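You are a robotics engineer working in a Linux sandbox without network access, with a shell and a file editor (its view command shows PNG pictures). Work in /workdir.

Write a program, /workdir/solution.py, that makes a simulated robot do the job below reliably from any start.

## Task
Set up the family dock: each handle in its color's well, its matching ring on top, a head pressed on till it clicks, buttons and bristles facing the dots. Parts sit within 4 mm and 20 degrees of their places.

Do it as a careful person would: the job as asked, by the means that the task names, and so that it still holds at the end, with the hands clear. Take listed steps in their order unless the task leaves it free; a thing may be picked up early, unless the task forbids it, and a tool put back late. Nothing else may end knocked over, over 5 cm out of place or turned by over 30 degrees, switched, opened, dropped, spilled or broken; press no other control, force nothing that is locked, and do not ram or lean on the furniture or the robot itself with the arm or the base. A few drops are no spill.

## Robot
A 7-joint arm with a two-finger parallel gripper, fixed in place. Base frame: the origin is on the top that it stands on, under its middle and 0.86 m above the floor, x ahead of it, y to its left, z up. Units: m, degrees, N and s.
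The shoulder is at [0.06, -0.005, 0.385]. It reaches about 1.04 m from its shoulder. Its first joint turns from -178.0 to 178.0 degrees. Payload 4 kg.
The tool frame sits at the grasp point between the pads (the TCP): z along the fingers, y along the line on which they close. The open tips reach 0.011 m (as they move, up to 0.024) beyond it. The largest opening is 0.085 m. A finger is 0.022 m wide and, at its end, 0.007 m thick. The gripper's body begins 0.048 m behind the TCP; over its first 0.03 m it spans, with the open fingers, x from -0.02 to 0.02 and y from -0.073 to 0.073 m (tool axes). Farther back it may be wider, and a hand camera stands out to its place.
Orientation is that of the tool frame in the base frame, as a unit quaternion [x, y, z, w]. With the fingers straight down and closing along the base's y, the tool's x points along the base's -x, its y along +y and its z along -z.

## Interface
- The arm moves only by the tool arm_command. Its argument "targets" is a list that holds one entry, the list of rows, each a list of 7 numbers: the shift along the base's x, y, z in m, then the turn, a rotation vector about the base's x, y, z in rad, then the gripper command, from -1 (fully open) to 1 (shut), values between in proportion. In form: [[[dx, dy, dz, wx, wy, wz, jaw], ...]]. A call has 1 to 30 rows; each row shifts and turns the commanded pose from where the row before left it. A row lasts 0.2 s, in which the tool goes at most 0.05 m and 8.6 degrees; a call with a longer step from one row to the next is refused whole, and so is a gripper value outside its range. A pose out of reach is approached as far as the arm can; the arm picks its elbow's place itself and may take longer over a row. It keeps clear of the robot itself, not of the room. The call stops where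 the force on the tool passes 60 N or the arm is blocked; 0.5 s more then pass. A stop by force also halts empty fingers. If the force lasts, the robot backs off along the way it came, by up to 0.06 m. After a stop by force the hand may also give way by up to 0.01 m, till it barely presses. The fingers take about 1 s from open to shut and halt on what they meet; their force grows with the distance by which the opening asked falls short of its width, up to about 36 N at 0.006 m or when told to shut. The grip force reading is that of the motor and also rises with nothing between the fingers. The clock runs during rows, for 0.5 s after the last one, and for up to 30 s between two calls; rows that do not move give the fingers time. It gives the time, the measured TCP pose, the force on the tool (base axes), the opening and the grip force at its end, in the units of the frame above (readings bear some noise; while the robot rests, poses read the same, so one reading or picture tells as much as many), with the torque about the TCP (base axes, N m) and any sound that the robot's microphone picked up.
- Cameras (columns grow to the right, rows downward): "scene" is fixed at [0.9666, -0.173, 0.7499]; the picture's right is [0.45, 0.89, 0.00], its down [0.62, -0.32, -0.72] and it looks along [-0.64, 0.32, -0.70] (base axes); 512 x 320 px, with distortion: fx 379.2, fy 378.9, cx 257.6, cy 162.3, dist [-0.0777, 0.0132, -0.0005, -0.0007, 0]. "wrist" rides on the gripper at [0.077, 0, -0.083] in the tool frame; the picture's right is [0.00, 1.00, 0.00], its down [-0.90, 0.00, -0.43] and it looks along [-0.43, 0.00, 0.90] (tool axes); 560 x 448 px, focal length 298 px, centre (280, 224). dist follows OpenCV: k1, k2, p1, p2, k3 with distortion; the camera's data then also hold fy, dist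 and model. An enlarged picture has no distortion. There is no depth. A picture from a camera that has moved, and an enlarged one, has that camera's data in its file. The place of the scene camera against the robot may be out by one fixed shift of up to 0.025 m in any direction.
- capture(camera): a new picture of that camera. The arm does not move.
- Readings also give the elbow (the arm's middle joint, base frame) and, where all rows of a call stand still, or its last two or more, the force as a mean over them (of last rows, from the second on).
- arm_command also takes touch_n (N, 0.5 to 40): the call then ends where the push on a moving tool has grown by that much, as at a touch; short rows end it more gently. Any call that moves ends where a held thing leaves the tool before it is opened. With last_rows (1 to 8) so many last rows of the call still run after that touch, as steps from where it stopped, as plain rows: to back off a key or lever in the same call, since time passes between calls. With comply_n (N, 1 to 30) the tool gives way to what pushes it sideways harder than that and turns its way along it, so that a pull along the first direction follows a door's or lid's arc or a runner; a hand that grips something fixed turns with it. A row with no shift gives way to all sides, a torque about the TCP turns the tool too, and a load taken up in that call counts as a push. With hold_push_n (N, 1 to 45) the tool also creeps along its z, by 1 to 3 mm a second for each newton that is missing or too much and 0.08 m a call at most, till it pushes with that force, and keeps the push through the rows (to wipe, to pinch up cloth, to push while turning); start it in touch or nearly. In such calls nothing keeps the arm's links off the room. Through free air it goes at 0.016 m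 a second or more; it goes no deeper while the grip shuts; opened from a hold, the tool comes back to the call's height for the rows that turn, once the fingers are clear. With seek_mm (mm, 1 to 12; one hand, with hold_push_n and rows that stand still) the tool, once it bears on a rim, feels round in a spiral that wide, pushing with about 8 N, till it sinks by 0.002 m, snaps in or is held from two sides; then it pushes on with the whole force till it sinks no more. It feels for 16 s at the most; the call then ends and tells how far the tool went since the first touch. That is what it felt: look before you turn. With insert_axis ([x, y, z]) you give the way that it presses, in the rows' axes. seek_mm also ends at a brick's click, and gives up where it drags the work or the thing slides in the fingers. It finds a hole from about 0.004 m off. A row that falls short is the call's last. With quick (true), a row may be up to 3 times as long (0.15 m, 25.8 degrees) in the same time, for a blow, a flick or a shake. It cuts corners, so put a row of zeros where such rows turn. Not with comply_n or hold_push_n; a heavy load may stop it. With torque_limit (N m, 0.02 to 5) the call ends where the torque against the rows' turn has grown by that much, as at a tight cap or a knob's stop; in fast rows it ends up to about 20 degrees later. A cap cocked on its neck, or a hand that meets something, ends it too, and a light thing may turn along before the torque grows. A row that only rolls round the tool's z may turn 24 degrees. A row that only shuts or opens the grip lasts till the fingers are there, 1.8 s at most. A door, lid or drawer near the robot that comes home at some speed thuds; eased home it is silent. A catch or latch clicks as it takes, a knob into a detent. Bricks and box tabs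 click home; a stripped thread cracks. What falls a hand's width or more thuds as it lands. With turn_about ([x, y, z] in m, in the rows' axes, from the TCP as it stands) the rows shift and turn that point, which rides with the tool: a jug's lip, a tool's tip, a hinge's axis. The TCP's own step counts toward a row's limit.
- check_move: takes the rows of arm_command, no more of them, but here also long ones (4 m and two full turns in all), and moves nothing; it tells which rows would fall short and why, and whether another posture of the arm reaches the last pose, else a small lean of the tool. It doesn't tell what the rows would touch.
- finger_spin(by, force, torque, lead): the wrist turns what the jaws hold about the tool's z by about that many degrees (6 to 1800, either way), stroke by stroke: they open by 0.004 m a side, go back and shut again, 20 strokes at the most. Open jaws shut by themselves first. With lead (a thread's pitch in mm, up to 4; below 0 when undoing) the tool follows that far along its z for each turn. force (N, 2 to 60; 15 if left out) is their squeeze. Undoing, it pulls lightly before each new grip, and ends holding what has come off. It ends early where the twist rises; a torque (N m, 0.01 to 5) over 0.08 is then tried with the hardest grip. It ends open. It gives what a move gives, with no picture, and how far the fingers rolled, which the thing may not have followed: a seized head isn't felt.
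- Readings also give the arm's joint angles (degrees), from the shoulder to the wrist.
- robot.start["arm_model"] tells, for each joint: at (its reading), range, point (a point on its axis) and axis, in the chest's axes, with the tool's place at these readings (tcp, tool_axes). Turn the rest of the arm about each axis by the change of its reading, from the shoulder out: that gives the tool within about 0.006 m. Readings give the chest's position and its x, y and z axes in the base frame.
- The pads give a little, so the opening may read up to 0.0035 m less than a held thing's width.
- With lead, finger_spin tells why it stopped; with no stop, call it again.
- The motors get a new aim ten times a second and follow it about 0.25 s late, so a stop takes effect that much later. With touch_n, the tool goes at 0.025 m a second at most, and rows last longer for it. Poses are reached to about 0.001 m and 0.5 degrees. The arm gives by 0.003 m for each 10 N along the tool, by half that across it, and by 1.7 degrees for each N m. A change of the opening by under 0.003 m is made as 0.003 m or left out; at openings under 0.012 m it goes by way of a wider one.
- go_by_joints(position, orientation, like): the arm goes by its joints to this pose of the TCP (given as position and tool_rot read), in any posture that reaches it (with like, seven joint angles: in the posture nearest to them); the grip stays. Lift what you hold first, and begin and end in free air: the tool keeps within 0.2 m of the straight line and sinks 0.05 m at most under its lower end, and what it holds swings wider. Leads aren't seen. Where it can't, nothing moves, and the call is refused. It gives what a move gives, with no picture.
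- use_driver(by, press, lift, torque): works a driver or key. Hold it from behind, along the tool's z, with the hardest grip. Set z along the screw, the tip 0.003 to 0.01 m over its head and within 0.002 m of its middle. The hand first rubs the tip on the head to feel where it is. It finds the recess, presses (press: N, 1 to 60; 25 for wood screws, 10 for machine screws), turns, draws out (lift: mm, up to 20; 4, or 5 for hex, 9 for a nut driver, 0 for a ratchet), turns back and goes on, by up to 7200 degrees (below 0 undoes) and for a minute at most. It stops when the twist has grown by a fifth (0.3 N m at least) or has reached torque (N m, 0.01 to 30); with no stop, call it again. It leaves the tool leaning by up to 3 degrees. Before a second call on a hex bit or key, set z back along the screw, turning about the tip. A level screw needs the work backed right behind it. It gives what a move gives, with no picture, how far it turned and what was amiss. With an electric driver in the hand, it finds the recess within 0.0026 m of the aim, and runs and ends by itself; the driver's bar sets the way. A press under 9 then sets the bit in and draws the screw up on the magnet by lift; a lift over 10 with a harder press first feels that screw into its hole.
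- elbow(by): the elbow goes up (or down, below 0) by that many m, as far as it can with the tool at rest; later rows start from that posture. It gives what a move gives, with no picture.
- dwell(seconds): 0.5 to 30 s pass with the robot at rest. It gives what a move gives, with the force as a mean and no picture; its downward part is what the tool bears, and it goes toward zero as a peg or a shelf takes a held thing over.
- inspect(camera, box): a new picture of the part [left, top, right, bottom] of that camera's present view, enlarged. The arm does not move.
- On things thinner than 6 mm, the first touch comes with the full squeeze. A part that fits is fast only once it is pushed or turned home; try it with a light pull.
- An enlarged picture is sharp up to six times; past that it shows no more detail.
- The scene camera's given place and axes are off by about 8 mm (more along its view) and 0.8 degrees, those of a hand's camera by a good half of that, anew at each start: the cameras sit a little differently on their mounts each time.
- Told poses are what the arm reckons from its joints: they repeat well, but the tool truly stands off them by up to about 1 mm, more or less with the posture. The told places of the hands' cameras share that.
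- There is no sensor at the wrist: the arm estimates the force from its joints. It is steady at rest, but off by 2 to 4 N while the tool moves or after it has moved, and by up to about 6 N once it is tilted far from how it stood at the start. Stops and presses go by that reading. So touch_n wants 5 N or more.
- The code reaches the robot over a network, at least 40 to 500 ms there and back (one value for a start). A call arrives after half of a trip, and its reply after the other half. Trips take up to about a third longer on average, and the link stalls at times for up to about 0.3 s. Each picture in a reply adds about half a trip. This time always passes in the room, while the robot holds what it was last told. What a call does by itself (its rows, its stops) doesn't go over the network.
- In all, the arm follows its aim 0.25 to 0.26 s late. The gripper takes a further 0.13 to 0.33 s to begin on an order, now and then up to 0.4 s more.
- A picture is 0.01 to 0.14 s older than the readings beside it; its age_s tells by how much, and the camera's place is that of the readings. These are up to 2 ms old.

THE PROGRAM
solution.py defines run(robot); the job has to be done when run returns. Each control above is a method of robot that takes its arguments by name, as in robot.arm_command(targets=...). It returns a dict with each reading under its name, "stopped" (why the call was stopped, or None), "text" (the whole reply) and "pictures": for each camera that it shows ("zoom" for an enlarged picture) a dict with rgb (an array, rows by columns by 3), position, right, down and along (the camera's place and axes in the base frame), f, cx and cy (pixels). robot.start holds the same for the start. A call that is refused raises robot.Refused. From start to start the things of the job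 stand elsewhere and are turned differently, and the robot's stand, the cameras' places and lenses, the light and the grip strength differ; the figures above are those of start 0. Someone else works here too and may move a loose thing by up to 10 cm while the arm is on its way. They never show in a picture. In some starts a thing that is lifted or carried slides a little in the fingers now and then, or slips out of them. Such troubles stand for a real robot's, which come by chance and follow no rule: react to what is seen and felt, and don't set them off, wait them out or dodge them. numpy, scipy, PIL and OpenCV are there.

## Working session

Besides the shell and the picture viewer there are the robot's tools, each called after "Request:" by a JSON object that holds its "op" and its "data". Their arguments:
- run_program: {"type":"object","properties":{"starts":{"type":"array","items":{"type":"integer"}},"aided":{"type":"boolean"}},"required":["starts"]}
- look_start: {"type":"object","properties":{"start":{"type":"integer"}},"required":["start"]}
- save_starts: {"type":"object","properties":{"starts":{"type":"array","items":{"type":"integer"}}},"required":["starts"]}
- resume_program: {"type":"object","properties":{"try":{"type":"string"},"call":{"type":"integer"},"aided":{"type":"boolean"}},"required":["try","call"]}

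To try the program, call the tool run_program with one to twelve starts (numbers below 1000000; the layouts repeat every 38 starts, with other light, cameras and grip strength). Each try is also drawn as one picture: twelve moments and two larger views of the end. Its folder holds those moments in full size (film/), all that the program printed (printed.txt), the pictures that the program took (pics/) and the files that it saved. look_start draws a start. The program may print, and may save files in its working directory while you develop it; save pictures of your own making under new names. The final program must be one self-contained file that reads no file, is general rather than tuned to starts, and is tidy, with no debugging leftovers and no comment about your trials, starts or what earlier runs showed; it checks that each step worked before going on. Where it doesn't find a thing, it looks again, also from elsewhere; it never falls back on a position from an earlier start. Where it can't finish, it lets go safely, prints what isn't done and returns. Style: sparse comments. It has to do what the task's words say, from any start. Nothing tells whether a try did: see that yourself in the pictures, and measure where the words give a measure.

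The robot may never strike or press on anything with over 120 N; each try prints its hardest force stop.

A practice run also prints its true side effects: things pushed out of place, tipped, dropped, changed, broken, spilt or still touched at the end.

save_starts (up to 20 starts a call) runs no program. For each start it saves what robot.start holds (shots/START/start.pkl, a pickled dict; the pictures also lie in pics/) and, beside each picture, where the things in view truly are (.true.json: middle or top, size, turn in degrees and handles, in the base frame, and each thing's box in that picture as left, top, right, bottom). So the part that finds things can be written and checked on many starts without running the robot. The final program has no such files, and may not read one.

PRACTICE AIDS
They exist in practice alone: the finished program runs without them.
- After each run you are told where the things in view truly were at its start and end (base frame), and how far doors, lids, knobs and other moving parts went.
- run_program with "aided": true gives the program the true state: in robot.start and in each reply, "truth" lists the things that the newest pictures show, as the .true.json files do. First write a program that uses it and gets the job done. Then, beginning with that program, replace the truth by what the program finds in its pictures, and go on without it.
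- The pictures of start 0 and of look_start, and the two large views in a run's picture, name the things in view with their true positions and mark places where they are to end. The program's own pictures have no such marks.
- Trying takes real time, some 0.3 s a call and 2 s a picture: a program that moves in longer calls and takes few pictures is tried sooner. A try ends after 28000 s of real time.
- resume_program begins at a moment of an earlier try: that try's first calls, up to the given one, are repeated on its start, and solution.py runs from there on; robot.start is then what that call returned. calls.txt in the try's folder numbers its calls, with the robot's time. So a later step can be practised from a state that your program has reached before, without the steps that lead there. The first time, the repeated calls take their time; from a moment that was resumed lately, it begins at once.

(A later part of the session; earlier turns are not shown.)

```bash
cd /workdir && ls && wc -l src/* tmp/*.py && cat src/a_base.py
```

```text
ex1.py
ex2.py
lib0.py
mont.py
pics
runs
shots
solution.py
src
start0
tmp
  123 src/a_base.py
  169 src/b_arm.py
  288 src/c_eye.py
  151 src/d_plan.py
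   27 src/spy.py
  201 src/stub.py
   75 tmp/ba.py
   24 tmp/data.py
   27 tmp/hand.py
   29 tmp/lay.py
    7 tmp/lg.py
   18 tmp/rect.py
   12 tmp/t2.py
    9 tmp/t3.py
   50 tmp/tplan.py
   19 tmp/vis.py
 1229 total
"""Sets up the family dock: handles into their wells, rings onto the handles, heads pressed on.

Lengths are in mm and angles in degrees. The board's frame has x along the dock and -y towards the dots.
"""
import functools
import itertools

import cv2
import numpy as np
from scipy.optimize import least_squares
from scipy.spatial.transform import Rotation

X, Y, Z = np.eye(3)

BOARD_TOP, TRAY_TOP, DOCK_TOP, WELL_FLOOR = 12.0, 30.0, 44.0, 22.0
WELLS = np.array([[x, 40.0, DOCK_TOP] for x in (-84, -28, 28, 84)])
DOTS = WELLS - 29.05 * Y
RIM_RADIUS, BORE_RADIUS, DOT_RADIUS = 18.0, 14.0, 7.35

# Outlines of the parts as (height over the foot, radius).
PROFILES = {
    'handle': np.array([(0, 0), (0, 13.5), (85, 13.5), (117, 11.8), (118, 10.8), (118, 5.5), (126, 5.5),
                        (126, 2), (144, 2), (144, 0)], float),
    'ring': np.array([(0, 6), (0, 11), (8, 11), (8, 6), (0, 6)], float),
    'head': np.array([(0, 0), (0, 8), (16, 8), (30, 4.6), (51, 3.3), (75, 3.3), (75, 0)], float),
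}
SEATS = {'handle': WELL_FLOOR, 'ring': WELL_FLOOR + 118, 'head': WELL_FLOOR + 126}

# What the hand keeps off, in the board's frame: x, y, half length, half width, rounding, top, slack.
FIXTURES = np.array([
    (0, 0, 2000, 2000, 0, 0, 3),
    (0, 0, 270, 100, 0, BOARD_TOP, 3),
    (-202.5, 2.5, 65.5, 80.5, 0, TRAY_TOP, 2),
    (0, 32.7, 118, 33, 0, DOCK_TOP, 2),
    *[(x, -67, 0, 0, 5, 22, 2) for x in (-80, -30, 20, 70)],
    (-20, 320, 55, 178, 0, 60, 0),
    (0, 350, 2000, 170, 0, 110, 0),
    (160, 320, 65, 178, 0, 150, 0),
    (-600, 310, 305, 200, 0, 100, 0),
    (0, 700, 2000, 460, 0, 2000, 0),
], float)


class Trouble(Exception):
    """A step did not come out as it should."""


def unit(v):
    return v / (np.linalg.norm(v, axis=-1, keepdims=True) + 1e-12)


def turn(axis, degrees):
    return Rotation.from_rotvec(np.asarray(axis, float) * degrees, degrees=True).as_matrix()


def rotvec(R):
    return Rotation.from_matrix(R).as_rotvec(degrees=True)


def angle(a, b):
    return np.degrees(np.arccos(np.clip(unit(a) @ unit(b), -1, 1)))


def azimuth(v):
    return np.degrees(np.arctan2(v[1], v[0]))


def wrap(degrees):
    return (degrees + 180) % 360 - 180


def swing(a, b):
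    """The shortest rotation that takes direction a to b."""
    return turn(unit(np.cross(a, b)), angle(a, b))


def downward(yaw, pitch=0.0):
    """Fingers down with the camera towards yaw; pitch swings the fingers towards the camera's side."""
    return turn(Z, yaw) @ turn(X, 180) @ turn(Y, pitch)


class Pose:
    def __init__(self, p, R=None):
        self.p = np.array(p, float)
        self.R = np.eye(3) if R is None else R

    def __matmul__(self, other):
        if isinstance(other, Pose):
            return Pose(self @ other.p, self.R @ other.R)
        return np.asarray(other) @ self.R.T + self.p

    def __add__(self, shift):
        return Pose(self.p + shift, self.R)

    def inv(self):
        return Pose(-self.p @ self.R, self.R.T)

    @property
    def axis(self):
        return self.R[:, 2]


class Part:
    """A handle, ring or head. Its pose has the foot as origin, z along its axis and -y as its face."""

    def __init__(self, kind, colour, pose):
        self.kind, self.colour, self.pose = kind, colour, pose
        self.profile = PROFILES[kind]
        self.length, self.radius = self.profile.max(0)
        self.seated = False

    def __str__(self):
        return f'{self.colour} {self.kind}'

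    @property
    def centre(self):
        return self.pose @ (self.length / 2 * Z)

    @property
    def tilt(self):
        return angle(self.pose.axis, Z)
```

```bash
cd /workdir && cat src/b_arm.py
```

```text
# ---------------------------------------------------------------- the arm

SHOULDER = np.array([60.0, 0.0, 385.0])
UPPER_ARM, FOREARM, WRIST_TO_TCP = 420.8, 314.3, 309.5
HAND_BODY = np.array([(-20, -14, -95, 20, 14, -62), (-38, -25, -140, 38, 25, -82), (-27, -45, -140, 27, 45, -82),
                      (-56, -18, -128, -30, 18, -82), (62, -15, -124, 106, 15, -80), (36, -15, -132, 62, 15, -108),
                      (36, -52, -178, 82, 52, -126), (-46, -46, -370, 46, 46, -140)]).reshape(-1, 2, 3)


def tip_reach(opening):
    return np.sqrt(57.5 ** 2 - (opening / 2 - 5.5) ** 2) - 33


def finger_boxes(opening):
    """Both fingers as boxes (low corner, high corner) in the tool's frame."""
    w, e = opening / 2, tip_reach(opening)
    one = np.array([(-11, w, e - 38, 11, w + 7.5, e), (-11.5, w + 3, e - 40, 11.5, w + 13, e - 8),
                    (-14.5, w, e - 52, 14.5, w + 33, e - 34), (-20, w, -50, 20, w + 20, e - 38),
                    (-10, w, -50, 10, w + 42, e - 50), (-20, 12, -95, 20, 73, -50)]).reshape(-1, 2, 3)
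    return np.sort(np.concatenate([one, one * [1, -1, 1]]), axis=1)


@functools.cache
def hand_points(opening, shut):
    """Points on the open hand, as far forward as its fingers get in shutting."""
    points = []
    for low, high in [*finger_boxes(opening), *HAND_BODY]:
        step = 7 if high[2] > -60 else 12 if high[2] > -135 else 30
        grid = np.array(list(itertools.product(*[np.linspace(a, b, int((b - a) / step) + 2)
                                                 for a, b in zip(low, high)])))
        rim = (np.isclose(grid, low) | np.isclose(grid, high)).sum(1) >= 2
        points.append(grid[rim | np.isclose(grid[:, 2], high[2])])
    return np.vstack(points) + (tip_reach(shut) - tip_reach(opening)) * Z


def wrist_of(pose):
    return pose.p - WRIST_TO_TCP * pose.axis - SHOULDER


def spin_of(pose):
    """The hand's turn from camera-outward; the last joint ends near 180."""
    return wrap(azimuth(swing(pose.axis, -Z) @ pose.R[:, 0]) - azimuth(wrist_of(pose)))


def overreach(pose):
    """Whether the arm is too short for the pose or the wrist would bend too far."""
    wrist = wrist_of(pose)
    span = np.linalg.norm(wrist)
    bend = np.degrees(np.arccos(np.clip((span ** 2 + FOREARM ** 2 - UPPER_ARM ** 2) / (2 * span * FOREARM), -1, 1)))
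    return span > 722 or angle(turn(unit(np.cross(Z, wrist)), bend) @ wrist, pose.axis) > 106


def reachable(pose):
    wrist = wrist_of(pose)
    roomy = np.linalg.norm(wrist) > 255 and np.hypot(*wrist[:2]) > 170
    return roomy and abs(spin_of(pose)) < 150 and not overreach(pose)


def line(a, b, step=40.0):
    w = rotvec(b.R @ a.R.T)
    n = int(max(np.linalg.norm(b.p - a.p) / step, np.linalg.norm(w) / 8)) + 1
    return [Pose(a.p + (b.p - a.p) * t, turn(w, t) @ a.R) for t in np.arange(1, n + 1) / n]


def sweep(a, b):
    """A way from a to b that goes round the base and never turns the wrist through its end."""
    def split(pose):
        out = pose.p - SHOULDER
        around = azimuth(out)
        spin = spin_of(pose) + wrap(azimuth(wrist_of(pose)) - around)
        return np.r_[around, np.hypot(*out[:2]), pose.p[2], spin, turn(Z, -around) @ rotvec(swing(-Z, pose.axis))]

    def join(q):
        R = turn(Z, q[0])
        return Pose(SHOULDER * [1, 1, 0] + R @ [q[1], 0, q[2]], R @ turn(q[4:], 1) @ downward(q[3]))

    q, d = split(a), split(b) - split(a)
    length = np.linalg.norm([np.radians(d[0]) * max(q[1], q[1] + d[1]), d[1], d[2]])
    n = int(max(length / 40, (abs(d[0] + d[3]) + np.linalg.norm(d[4:])) / 7.5, abs(d[0]) / 6)) + 1
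    return [join(q + d * t) for t in np.arange(1, n + 1) / n]


def within_reach(pose):
    """The pose, drawn in towards the base if the arm is too short for it."""
    while overreach(pose) and np.hypot(*wrist_of(pose)[:2]) > 200:
        pose = pose + -4 * unit(wrist_of(pose) * [1, 1, 0])
    return pose


class Arm:
    def __init__(self, robot):
        self.robot = robot
        self._read(robot.start)
        self.aim = self.pose
        self.opening = self.width if robot.start['grasp_force'] < 10 else 0.0
        self.heard = ''

    def _read(self, reply):
        self.pose = Pose(1e3 * np.array(reply['position']), Rotation.from_quat(reply['tool_rot']).as_matrix())
        self.width = 1e3 * reply['gripper_width']
        self.force = np.array(reply['wrist_force'])
        self.joints = np.array(reply['joint angles'])

    def _rows(self, path):
        jaw = float(np.clip(1 - 2 * self.opening / 85.3, -1, 1))
        return [[*((b.p - a.p) / 1e3).tolist(), *np.radians(rotvec(b.R @ a.R.T)).tolist(), jaw]
                for a, b in zip([self.aim] + path, path)]

    def follow(self, path, **options):
        """Runs through the poses; gives why it stopped short, or None."""
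        self.heard = ''
        for i in range(0, len(path), 30):
            piece = path[i:i + 30]
            reply = self.robot.arm_command(targets=[self._rows(piece)], **options)
            self._read(reply)
            self.heard += str(reply.get('heard', ''))
            stop = reply['stopped'] or next((key for key in reply if 'as far as the arm can' in key), None)
            self.aim = self.pose if stop or 'hold_push_n' in options else piece[-1]
            if stop:
                return stop
        return None

    def move(self, pose, step=40.0, **options):
        return self.follow(line(self.aim, pose, step), **options)

    def settle_at(self, pose):
        """Goes to a near pose and takes out what the arm falls short by."""
        self.follow(line(self.aim, pose) + [pose])
        for _ in range(2):
            miss = pose.p - self.pose.p
            if not 0.45 < np.hypot(*miss[:2]) < 4:
                break
            self.follow([self.aim + miss] * 2)

    def grip(self, opening):
        self.opening = opening
        self.follow([self.aim])

    def can_follow(self, path):
        coarse = path[len(path) % 2 == 0::2] if len(path) > 30 else path
        return 'would fall short' not in self.robot.check_move(targets=[self._rows(coarse[:30])])

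    def unwind(self, pose):
        """Goes to the pose by the joints, elbow up."""
        like = [azimuth(wrist_of(pose)), 45, 0, 70, 0, 65, spin_of(pose)]
        try:
            self._read(self.robot.go_by_joints(position=(pose.p / 1e3).tolist(), like=[float(q) for q in like],
                                               orientation=Rotation.from_matrix(pose.R).as_quat().tolist()))
        except self.robot.Refused as refusal:
            raise Trouble(f'no posture reaches the pose ({refusal})')
        self.aim = self.pose

    def travel(self, goal, level):
        """Rises to the level, crosses over and comes down to the goal."""
        up = within_reach(self.aim + max(level - self.aim.p[2], 0) * Z)
        over = within_reach(goal + max(level - goal.p[2], 0) * Z)
        rise = line(self.aim, up) + [up]
        rest = sweep(up, over) + [over] + line(over, goal) + [goal]
        if np.abs(self.joints[[2, 4]]).max() > 70 or not self.can_follow(rise + rest):
            stop = self.follow(rise)
            if not stop:
                self.unwind(over + 20 * Z if reachable(over + 20 * Z) else over)
                stop = self.follow(line(self.aim, goal) + [goal])
        else:
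            stop = self.follow(rise + rest)
        if stop or np.linalg.norm(self.pose.p - goal.p) > 6:
            raise Trouble(f'the arm did not arrive ({stop})')
```

```bash
cd /workdir && cat src/c_eye.py
```

```text
# ---------------------------------------------------------------- seeing

HUES = {'pink': (307, 366), 'blue': (194, 232), 'green': (85, 155), 'purple': (252, 300)}
LEAST_CHROMA = {'pink': 0.12, 'blue': 0.3, 'green': 0.22, 'purple': 0.27}
BRISTLES = np.array([[(-5.3, -12, 51), (5.3, 2.5, 75)]])


def ramp(x, middle, width):
    return np.clip((x - middle) / width + 0.5, 0, 1)


class View:
    """A picture with its camera. `fix` is the camera's true pose against its told one."""

    def __init__(self, picture, fix, mount=None, opening=None):
        axes = np.c_[picture['right'], picture['down'], picture['along']]
        self.told = Pose(1e3 * np.array(picture['position']), Rotation.from_matrix(axes).as_matrix())
        self.fix, self.opening = fix, opening
        self.tool = mount and self.told @ mount.inv()
        self.rgb = np.asarray(picture['rgb'], np.float32) / 255
        self.size = np.array(self.rgb.shape[1::-1])
        self.f, self.middle = picture['f'], np.array([picture['cx'], picture['cy']])
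        self.k1, self.k2 = (list(picture.get('dist', ())) + [0, 0])[:2]
        self.layers = {}

    @property
    def pose(self):
        return self.told @ self.fix

    def project(self, points):
        local = self.pose.inv() @ points
        flat = local[..., :2] / np.maximum(local[..., 2:], 1)
        if self.k1:
            square = np.minimum((flat ** 2).sum(-1, keepdims=True), 1.5)
            flat = flat * (1 + self.k1 * square + self.k2 * square ** 2)
        return flat * self.f + self.middle - 0.5

    def cast(self, pixels, height):
        """Where the pixels' rays come down to the height."""
        flat = (np.asarray(pixels) + 0.5 - self.middle) / self.f
        rays = np.concatenate([flat, np.ones_like(flat[..., :1])], -1) @ self.pose.R.T
        return self.pose.p + rays * (height - self.pose.p[2]) / np.minimum(rays[..., 2:], -0.05)

    def grain(self, point):
        """The size of a pixel at the point."""
        return (self.pose.inv() @ point)[2] / self.f

    def layer(self, name):
        """The picture as one quantity: the likeness to a colour, darkness, chroma or plain tones."""
        if name not in self.layers:
            rgb = cv2.GaussianBlur(self.rgb, (0, 0), 0.8)
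            high, low = rgb.max(2), rgb.min(2)
            chroma = (high - low) / (high + 0.06)
            if name in HUES:
                start, end = HUES[name]
                off = np.abs(wrap(cv2.cvtColor(rgb, cv2.COLOR_RGB2HSV)[..., 0] - (start + end) / 2))
                image = ramp(-off, (start - end) / 2, 12) * ramp(chroma, LEAST_CHROMA[name], LEAST_CHROMA[name] * 0.7)
            else:
                image = {'white': 2.5 * (0.4 * low - chroma), 'dark': -np.log(high + 0.05), 'tones': rgb,
                         'chroma': rgb - rgb.mean(2, keepdims=True)}[name]
            self.layers[name] = image.astype(np.float32)
        return self.layers[name]

    def read(self, name, points):
        return sample(self.layer(name), self.project(points))

    def sees(self, points):
        """Which of the points are in the picture and not behind the fingers."""
        pixels = self.project(points)
        seen = ((pixels > 2) & (pixels < self.size - 3)).all(-1)
        if self.tool:
            local = self.tool.inv()
            seen &= ~blocked(local @ points, local @ self.pose.p, finger_boxes(self.opening) + [[-0.7] * 3, [0.7] * 3])
        return seen


def sample(image, pixels):
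    flat = pixels.reshape(-1, 2).astype(np.float32)
    flat = np.pad(flat, ((0, -len(flat) % 1024), (0, 0))).reshape(-1, 1024, 2)
    values = cv2.remap(image, flat, None, cv2.INTER_LINEAR, borderMode=cv2.BORDER_REPLICATE)
    return values.reshape(-1, *image.shape[2:])[:pixels.size // 2].reshape(pixels.shape[:-1] + image.shape[2:])


def blocked(points, eye, boxes):
    """Whether a box lies between each of the points and the eye."""
    way = (eye - points)[..., None, None, :]
    t = (boxes - points[..., None, None, :]) / np.where(np.abs(way) < 1e-9, 1e-9, way)
    enter, leave = t.min(-2).max(-1), t.max(-2).min(-1)
    return ((enter < leave) & (leave > 0) & (enter < 1)).any(-1)


def around(angles):
    return np.stack([np.cos(angles), np.sin(angles), 0 * angles], -1)


def inside(kind, points):
    profile = PROFILES[kind]
    radius, height = np.hypot(points[..., 0], points[..., 1]), points[..., 2]
    outer = np.interp(height, *profile[1:-1].T[:, :2 if kind == 'ring' else None], left=0, right=0)
    return (radius < outer - 0.1) & (radius >= profile[0, 1])


def outline(kind, pose, view):
    """The part's visible edges: points, outward directions across the line of sight, and which are silhouette."""
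    profile, eye = PROFILES[kind], pose.inv() @ view.pose.p
    normals = unit(np.diff(profile, axis=0)) * [1, -1]
    edges = []
    for i, (height, radius) in enumerate(profile[:-1]):
        before, after, (next_height, next_radius) = normals[i - 1], normals[i], profile[i + 1]
        if radius > 0:
            out = around(np.linspace(0, 2 * np.pi, int(12 + 4 * radius), endpoint=False))
            points = out * radius + height * Z
            faces = [out * n[0] + n[1] * Z for n in (before, after)]
            facing = [((eye - points) * face).sum(1) > 0 for face in faces]
            across = unit(np.cross(np.cross(Z, out), eye - points))
            across *= np.sign((across * (faces[0] + faces[1])).sum(1, keepdims=True))
            rim = facing[0] != facing[1]
            keep = rim | (facing[0] & (before @ after < 0.5))
            edges.append((points[keep], across[keep], rim[keep]))
        if next_height > height:
            t = np.linspace(0, 1, int((next_height - height) / 2) + 3)[1:-1]
            heights, radii = height + t * (next_height - height), radius + t * (next_radius - radius)
            cosine = (radii - after[1] / after[0] * (eye[2] - heights)) / (np.hypot(*eye[:2]) + 1e-9)
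            keep = np.abs(cosine) < 0.95
            for side in (-1, 1):
                out = around(np.arctan2(eye[1], eye[0]) + side * np.arccos(cosine[keep]))
                edges.append((out * radii[keep, None] + heights[keep, None] * Z, out * after[0] + after[1] * Z,
                              np.ones(keep.sum(), bool)))
    points, across, rim = (np.concatenate(column) for column in zip(*edges))
    sight = points[:, None] + unit(eye - points)[:, None] * np.geomspace(0.5, 150, 45)[:, None]
    keep = ~inside(kind, sight).any(1)
    if kind == 'head':
        keep &= ~blocked(points, eye, BRISTLES + [[-1.0] * 3, [1.0] * 3])
    whole = keep.sum()
    keep &= view.sees(pose @ points)
    return pose @ points[keep], across[keep] @ pose.R.T, rim[keep], keep.sum() / max(whole, 1)


def find_edges(view, layer, points, across, reach):
    """How far along `across` the picture's edges lie from the points, and how strong they are."""
    grain = view.grain(points.mean(0))
    step = max(grain / 2, reach / 20)
    offsets = step * np.arange(-int(reach / step) - 3, int(reach / step) + 4)
    values = view.read(layer, points[:, None] + across[:, None] * offsets[:, None])
    fall = values[:, :-4] - values[:, 4:]
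    fall = np.linalg.norm(fall, axis=2) if fall.ndim == 3 else np.clip(fall, 0, None)
    offsets, rows = offsets[2:-2], np.arange(len(points))
    peak = np.zeros_like(fall)
    peak[:, 1:-1] = fall[:, 1:-1] * (fall[:, 1:-1] >= np.maximum(fall[:, :-2], fall[:, 2:]))
    best = np.clip((np.sqrt(peak) / (1 + (offsets / reach) ** 2)).argmax(1), 1, len(offsets) - 2)
    a, b, c = fall[rows, best - 1], fall[rows, best], fall[rows, best + 1]
    return offsets[best] + step * np.clip((a - c) / (2 * (a - 2 * b + c) - 1e-9), -1, 1), peak[rows, best]


def robust_solve(rows, offsets, weights, noise, prior, slack):
    """The small motion that explains the offsets; prior and slack are its expected value and spread."""
    step = np.zeros(rows.shape[1])
    for scale in (8, 4, 2, 1.5, 1.5):
        w = weights / (1 + ((offsets - rows @ step) / (scale * noise)) ** 2) / noise ** 2
        step = np.linalg.solve(rows.T @ (rows * w[:, None]) + np.diag(slack ** -2.0),
                               rows.T @ (w * offsets) + prior * slack ** -2.0)
    return step


def motion_rows(points, across, frame):
    """How the points move along `across` with a shift (mm) and a turn (degrees) of the frame."""
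    return np.c_[across @ frame.R, np.radians(np.cross(points - frame.p, across) @ frame.R)]


def moved(pose, frame, step):
    return frame @ Pose(step[:3], turn(step[3:6], 1)) @ frame.inv() @ pose


def shift_search(view, layer, points, across, span, depth=1.5):
    """The shift across the line of sight at which the layer falls most across the outline, and by how much."""
    middle = points.mean(0)
    grain = view.grain(middle)
    depth = max(depth, 1.2 * grain)
    step = max(0.7 * depth, span / 25)
    grid = np.mgrid[-span:span + step:step, -span:span + step:step].reshape(2, -1).T / grain
    every = slice(None, None, len(points) // 70 + 1)
    sides = [sample(view.layer(layer), view.project(points[every] + s * depth * across[every]) + grid[:, None])
             for s in (-1, 1)]
    score = np.clip(sides[0] - sides[1], -0.5, 0.7).mean(1)
    return view.pose.R[:, :2] @ grid[score.argmax()] * grain, score.max()


def fit(part, start, view, slack, reach, prior=None, frame=None):
    """Fits the part's outline to the picture; gives the pose and the share of the outline that matches."""
    pose, prior = start, prior or start
    frame = frame or Pose(start @ (part.length / 2 * Z))
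    grain = view.grain(frame.p)
    fine = max(0.5, 1.5 * grain)
    stages = [(part.colour, r) for r in (reach, reach / 2, reach / 4) if r > fine] + [('tones', 2 * fine), ('tones', fine)]
    noise = max(0.06, 0.35 * grain)
    for layer, span in stages:
        points, across, rim, share = outline(part.kind, pose, view)
        if layer != 'tones':
            points, across, rim = points[rim], across[rim], rim[rim]
        if len(points) < 12:
            return start, 0.0
        offsets, strength = find_edges(view, layer, points, across, span)
        weights = ramp(strength, *((0.06, 0.08) if layer == 'tones' else (0.2, 0.3))) * 40 / len(points)
        back = frame.inv() @ prior @ pose.inv() @ frame
        step = robust_solve(np.c_[motion_rows(points, across, frame), rim], offsets, weights, max(noise, span / 8),
                            np.r_[back.p, rotvec(back.R), 0], np.r_[slack, 0.3 * grain])
        pose = moved(pose, frame, step)
    points, across, rim, share = outline(part.kind, pose, view)
    if len(points) < 12:
        return start, 0.0
    offsets, strength = find_edges(view, 'tones', points, across, fine)
    sharp = ramp(strength, 0.05, 0.04) * ramp(-np.abs(offsets), -0.6 * fine, 0.4 * fine)
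    within = view.read(part.colour, points[rim] - 2 * fine * across[rim])
    tinted = ramp(within, -0.6, 0.4) if part.colour == 'white' else within
    return pose, sharp.mean() * min(1.0, 1.6 * tinted.mean()) * min(1.0, 3 * share)


def spot_dock(view, middle, span):
    """The board's pose from four dark wells in a row with coloured dots before them, and how sure that is."""
    cell = 2.0
    grid = np.mgrid[-span:span:cell, -span:span:cell].transpose(2, 1, 0) + middle[:2]
    points = np.dstack([grid, np.full(grid.shape[:2], DOCK_TOP)])
    pixels = view.project(points)
    shown = ((pixels > 0) & (pixels < view.size - 1)).all(-1)
    dark = sample(view.layer('dark'), pixels)
    tint = np.linalg.norm(sample(view.layer('chroma'), pixels) - cv2.medianBlur(sample(view.layer('chroma'), pixels), 5) * 0, axis=2)
    coloured = sum(sample(view.layer(colour), pixels) for colour in HUES)
    core = cv2.blur(dark, (7, 7))
    darkest = np.max([np.roll(cv2.blur(dark, (3, 3)), np.rint(o[:2] * 21 / cell).astype(int), (0, 1))
                      for o in around(np.arange(8) * np.pi / 4)], 0)
    wells = cv2.GaussianBlur(np.clip(core - darkest, -0.3, 1.0) * shown, (0, 0), 1.0).astype(np.float32)
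    dots = cv2.blur(coloured, (5, 5))
    seeds = np.argwhere(wells > max(0.1, np.quantile(wells, 0.998)))[:, ::-1]
    if not len(seeds):
        return None, 0.0
    best = (None, 0.0)
    for yaw in np.arange(0, 360, 1.5):
        R = turn(Z, yaw)
        w, d = (sample(image, seeds[:, None] + ((spots - WELLS[1]) @ R.T)[:, :2] / cell)
                for image, spots in ((wells, WELLS), (dots, DOTS)))
        score = (0.6 * w.min(1) + 0.4 * w.mean(1)) * (0.3 + d.mean(1))
        if score.max() > best[1]:
            x, y = seeds[score.argmax()]
            best = Pose(points[y, x] - R @ WELLS[1], R), score.max()
    return best


def circle(centre, radius, view):
    out = around(np.linspace(0, 2 * np.pi, int(3 * radius), endpoint=False))
    points = centre + radius * out
    across = unit(np.cross(np.cross(Z, out), view.pose.p - points))
    return points, across * np.sign((across * out).sum(1, keepdims=True))


def calibrate(views, board, fix, fix_slack, coarse=True):
    """Fits the board's pose and the camera's fix to the dock's wells, rims and dots in the views."""
    start = board
    for span in [None] * (2 if coarse else 0) + [2.0, 1.2, 0.8]:
        rows, offsets, weights = [], [], []
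        dock = Pose(board @ WELLS.mean(0))
        for view in views:
            view.fix = fix
            marks = [(w, BORE_RADIUS + 0.5) for w in WELLS] if span is None else \
                [(w, RIM_RADIUS) for w in WELLS] + [(d, DOT_RADIUS) for d in DOTS]
            for centre, radius in marks:
                points, across = circle(board @ centre, radius, view)
                seen = view.sees(points)
                if span is None:
                    shift, score = shift_search(view, 'dark', points, across, 16)
                    found, weight = across @ shift, seen * ramp(score, 0.4, 0.2)
                else:
                    found, strength = find_edges(view, 'chroma', points, across, span)
                    weight = seen * ramp(strength, 0.04, 0.04)
                rows.append(np.c_[motion_rows(points, across, dock), -motion_rows(points, across, view.pose),
                                  np.full(len(points), radius == RIM_RADIUS), np.full(len(points), radius == DOT_RADIUS)])
                offsets.append(found)
                weights.append(weight * 4 / len(points))
        rows, offsets, weights = map(np.concatenate, (rows, offsets, weights))
        prior = np.zeros(14)
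        prior[2] = start.p[2] - board.p[2]
        slack = np.r_[30, 30, 1.0, 1e-3, 1e-3, 5, fix_slack, 0.3, 0.3]
        step = robust_solve(rows, offsets, weights, (span or 6) / 6, prior, slack)
        board, fix = moved(board, dock, step), fix @ Pose(step[6:9], turn(step[9:12], 1))
    for view in views:
        view.fix = fix
    return board, fix, np.average(np.abs(offsets - rows @ step) < 0.35, weights=weights + 1e-3), (step, offsets - rows @ step, weights)
```

```bash
cd /workdir && cat src/d_plan.py
```

```text
# ---------------------------------------------------------------- planning grasps

OPENINGS = {'handle': 40.0, 'ring': 32.0, 'head': 30.0}
HELD_WIDTHS = {'handle': 24.0, 'ring': 22.0, 'head': 15.0}
MARGINS, CRAMP_COSTS = (3.5, 5.0, 7.0, 10.0), (np.inf, 16.0, 8.0, 3.0)
MAP_LOW, MAP_SIZE = np.array([-600, -450]), np.array([1200, 750])


def posts_of(part, board):
    """Upright posts that cover the part, as rows like those of FIXTURES."""
    pose = board.inv() @ part.pose
    if part.kind == 'ring':
        x, y, z = pose @ (4 * Z)
        return [(x, y, 0, 0, 11, z + (4 if part.tilt < 15 else 11), 2)]
    spots = ([(0, 0, h, 13.5) for h in range(10, 111, 10)] + [(0, 0, 125, 6), (0, 0, 140, 4)] if part.kind == 'handle'
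             else [(0, 0, 8, 8), (0, 0, 22, 7), (0, 0, 36, 5), (0, -4.5, 56, 9), (0, -4.5, 68, 9)])
    return [(*(pose @ spot[:3])[:2], 0, 0, spot[3], (pose @ spot[:3])[2] + spot[3] * 0.8, 0) for spot in spots]


def raise_posts(maps, posts):
    """Enters the posts, grown by each of the margins, in the height maps."""
    for x, y, half_x, half_y, rounding, top, slack in posts:
        extent = np.array([half_x, half_y]) + rounding + MARGINS[-1]
        low, high = (np.clip([x, y] + s * extent - MAP_LOW + (s > 0), 0, MAP_SIZE).astype(int) for s in (-1, 1))
        dx = np.maximum(np.abs(np.arange(low[0], high[0]) + MAP_LOW[0] - x) - half_x, 0)
        dy = np.maximum(np.abs(np.arange(low[1], high[1]) + MAP_LOW[1] - y) - half_y, 0)
        side = np.maximum(np.hypot(dx[:, None], dy) - rounding, 0)
        for heights, margin in zip(maps[:, low[0]:high[0], low[1]:high[1]], MARGINS):
            gap = margin - slack
            over = np.sqrt(np.maximum(gap ** 2 - side ** 2, 0)) if top > BOARD_TOP else min(gap, 1.2)
            np.maximum(heights, np.where(side < gap, top + over, 0), out=heights)
    return maps


@functools.cache
def fixture_maps():
    return raise_posts(np.zeros((len(MARGINS), *MAP_SIZE), np.float32), FIXTURES)


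class Room:
    """Tells how near the hand comes to the fixtures and to the given parts."""

    def __init__(self, board, parts):
        self.to_board = board.inv()
        self.maps = raise_posts(fixture_maps().copy(), [post for part in parts for post in posts_of(part, board)])

    def cost(self, tool, opening, shut):
        """Grows as the room gets tight; infinite where the hand can't be."""
        points = (self.to_board @ tool) @ hand_points(opening, shut)
        i, j = np.clip(np.rint(points[:, :2] - MAP_LOW).astype(int), 0, MAP_SIZE - 1).T
        hits = (points[:, 2] < self.maps[:, i, j]).any(1)
        cost = CRAMP_COSTS[hits.argmax()] if hits.any() else 0.0
        return cost if cost < np.inf and reachable(tool) else np.inf


def grasps(part, board):
    """Ways to hold the part as (cost, tool pose, opening, width when shut)."""
    axis, width = part.pose.axis, HELD_WIDTHS[part.kind]
    if part.kind == 'ring':
        first = board.R[:, 0] if part.tilt < 15 else unit(np.cross(Z, axis))
        first = unit(first - axis * (first @ axis))
        closings = [(turn(axis, a) @ first, width) for a in range(0, 360, 15)]
        if part.tilt > 70:
            closings += [(axis, 8.0), (-axis, 8.0)]
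        depths = (2.7, 1.7, 0.7, -0.3) if part.tilt < 15 else (7, 5, 3)
        holds = [(1.5 * (depths[0] - d) + 0.7 * abs(s), 4, d, s) for d in depths for s in (0, -3, 3, -6, 6)]
    else:
        first = part.pose.R[:, 0] if part.tilt < 45 else unit(np.cross(Z, axis))
        closings = [(turn(axis, a) @ first, width) for a in range(0, 360, 15)]
        holds = [(0, 113, 24, 0)] if part.kind == 'handle' else [(0, 10, 4, 0)]
    found = []
    for (y, shut), pitch in itertools.product(closings, (0, -7.5, 7.5, -15, 15, -22, 22, -30, 30)):
        z = turn(y, pitch) @ unit(y * y[2] - Z)
        lean = angle(z, -Z)
        if lean > 36 or abs(y[2]) > 0.6:
            continue
        R = np.c_[np.cross(y, z), y, z]
        cost = 0.3 * lean
        if part.kind != 'ring':
            face = -part.pose.R[:, 1]
            if abs(face @ y) > 0.75:
                continue
            cost += 2 * (1 - face @ R[:, 0])
        opening = OPENINGS[part.kind] - width + shut
        for extra, height, depth, shift in holds:
            p = part.pose @ (height * Z) + z * (depth - tip_reach(shut)) + R[:, 0] * shift
            found.append((cost + extra, Pose(p, R), opening, shut))
    return sorted(found, key=lambda grasp: grasp[0])


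def upright(hold):
    """A ring's pose in the hand, with the face that is towards the hand as its top."""
    return hold if hold.axis[2] < 0 else hold @ Pose(8 * Z, turn(X, 180))


def seatings(part, hold, seat):
    """Tool poses that put the held part in its seat, as (cost, tool pose)."""
    if part.kind == 'ring':
        hold = upright(hold)
    lean = angle(hold.axis, -Z)
    if lean > 25:
        return []
    turns = [(0, a) for a in range(0, 360, 15)] if part.kind == 'ring' else [(0, 0), (8, -8), (8, 8)]
    tools = [(cost, seat @ Pose([0, 0, 0], turn(Z, a)) @ hold.inv()) for cost, a in turns]
    liked = seat.R @ [0.7, -0.7, 0]
    return sorted(((0.3 * lean + cost + 1 - tool.R[:, 0] @ liked, tool) for cost, tool in tools), key=lambda t: t[0])


def layings(hold, spot):
    """Tool poses that lay the held ring on the spot, or tip it so far that it settles flat."""
    hold = upright(hold)
    off = angle(hold.axis, -Z)
    lean = min(off, 38)
    R = downward(0) @ turn(unit(np.cross(hold.axis, -Z)), lean)
    rest = np.radians(off - lean)
    centre = spot + (4 * np.cos(rest) + 11 * np.sin(rest)) * Z
    return [(0.2 * lean + gap, Pose(centre + gap * Z - turn(Z, a) @ R @ (hold @ (4 * Z)), turn(Z, a) @ R))
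            for gap in (0.5, 3, 6, 9) for a in range(0, 360, 30)]


def best_of(options, room, opening, shut):
    """The cheapest of the (cost, tool pose) options with the room counted in; they come cheapest first."""
    best = (np.inf, None)
    for cost, tool in options:
        if cost >= best[0]:
            break
        cost += room.cost(tool, opening, shut)
        if cost < best[0]:
            best = (cost, tool)
    return best


def plan_grasp(part, board, here, there, endings):
    """The best (cost, tool pose, opening, width) that also allows one of endings(hold), or None."""
    best, bound, known = None, np.inf, {}
    for cost, tool, opening, shut in grasps(part, board):
        if cost >= bound:
            break
        cost += here.cost(tool, opening, shut)
        if cost >= bound or not reachable(tool + 30 * Z):
            continue
        hold = tool.inv() @ part.pose
        key = tuple(np.round([*hold.p, *(50 * hold.axis), *(50 * hold.R[:, 1] * (part.kind != 'ring'))]))
        if key not in known:
            known[key] = best_of(endings(hold), there, opening, shut)[0]
        if cost + known[key] < bound:
            bound = cost + known[key]
            best = (bound, tool, opening, shut)
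    return best
```

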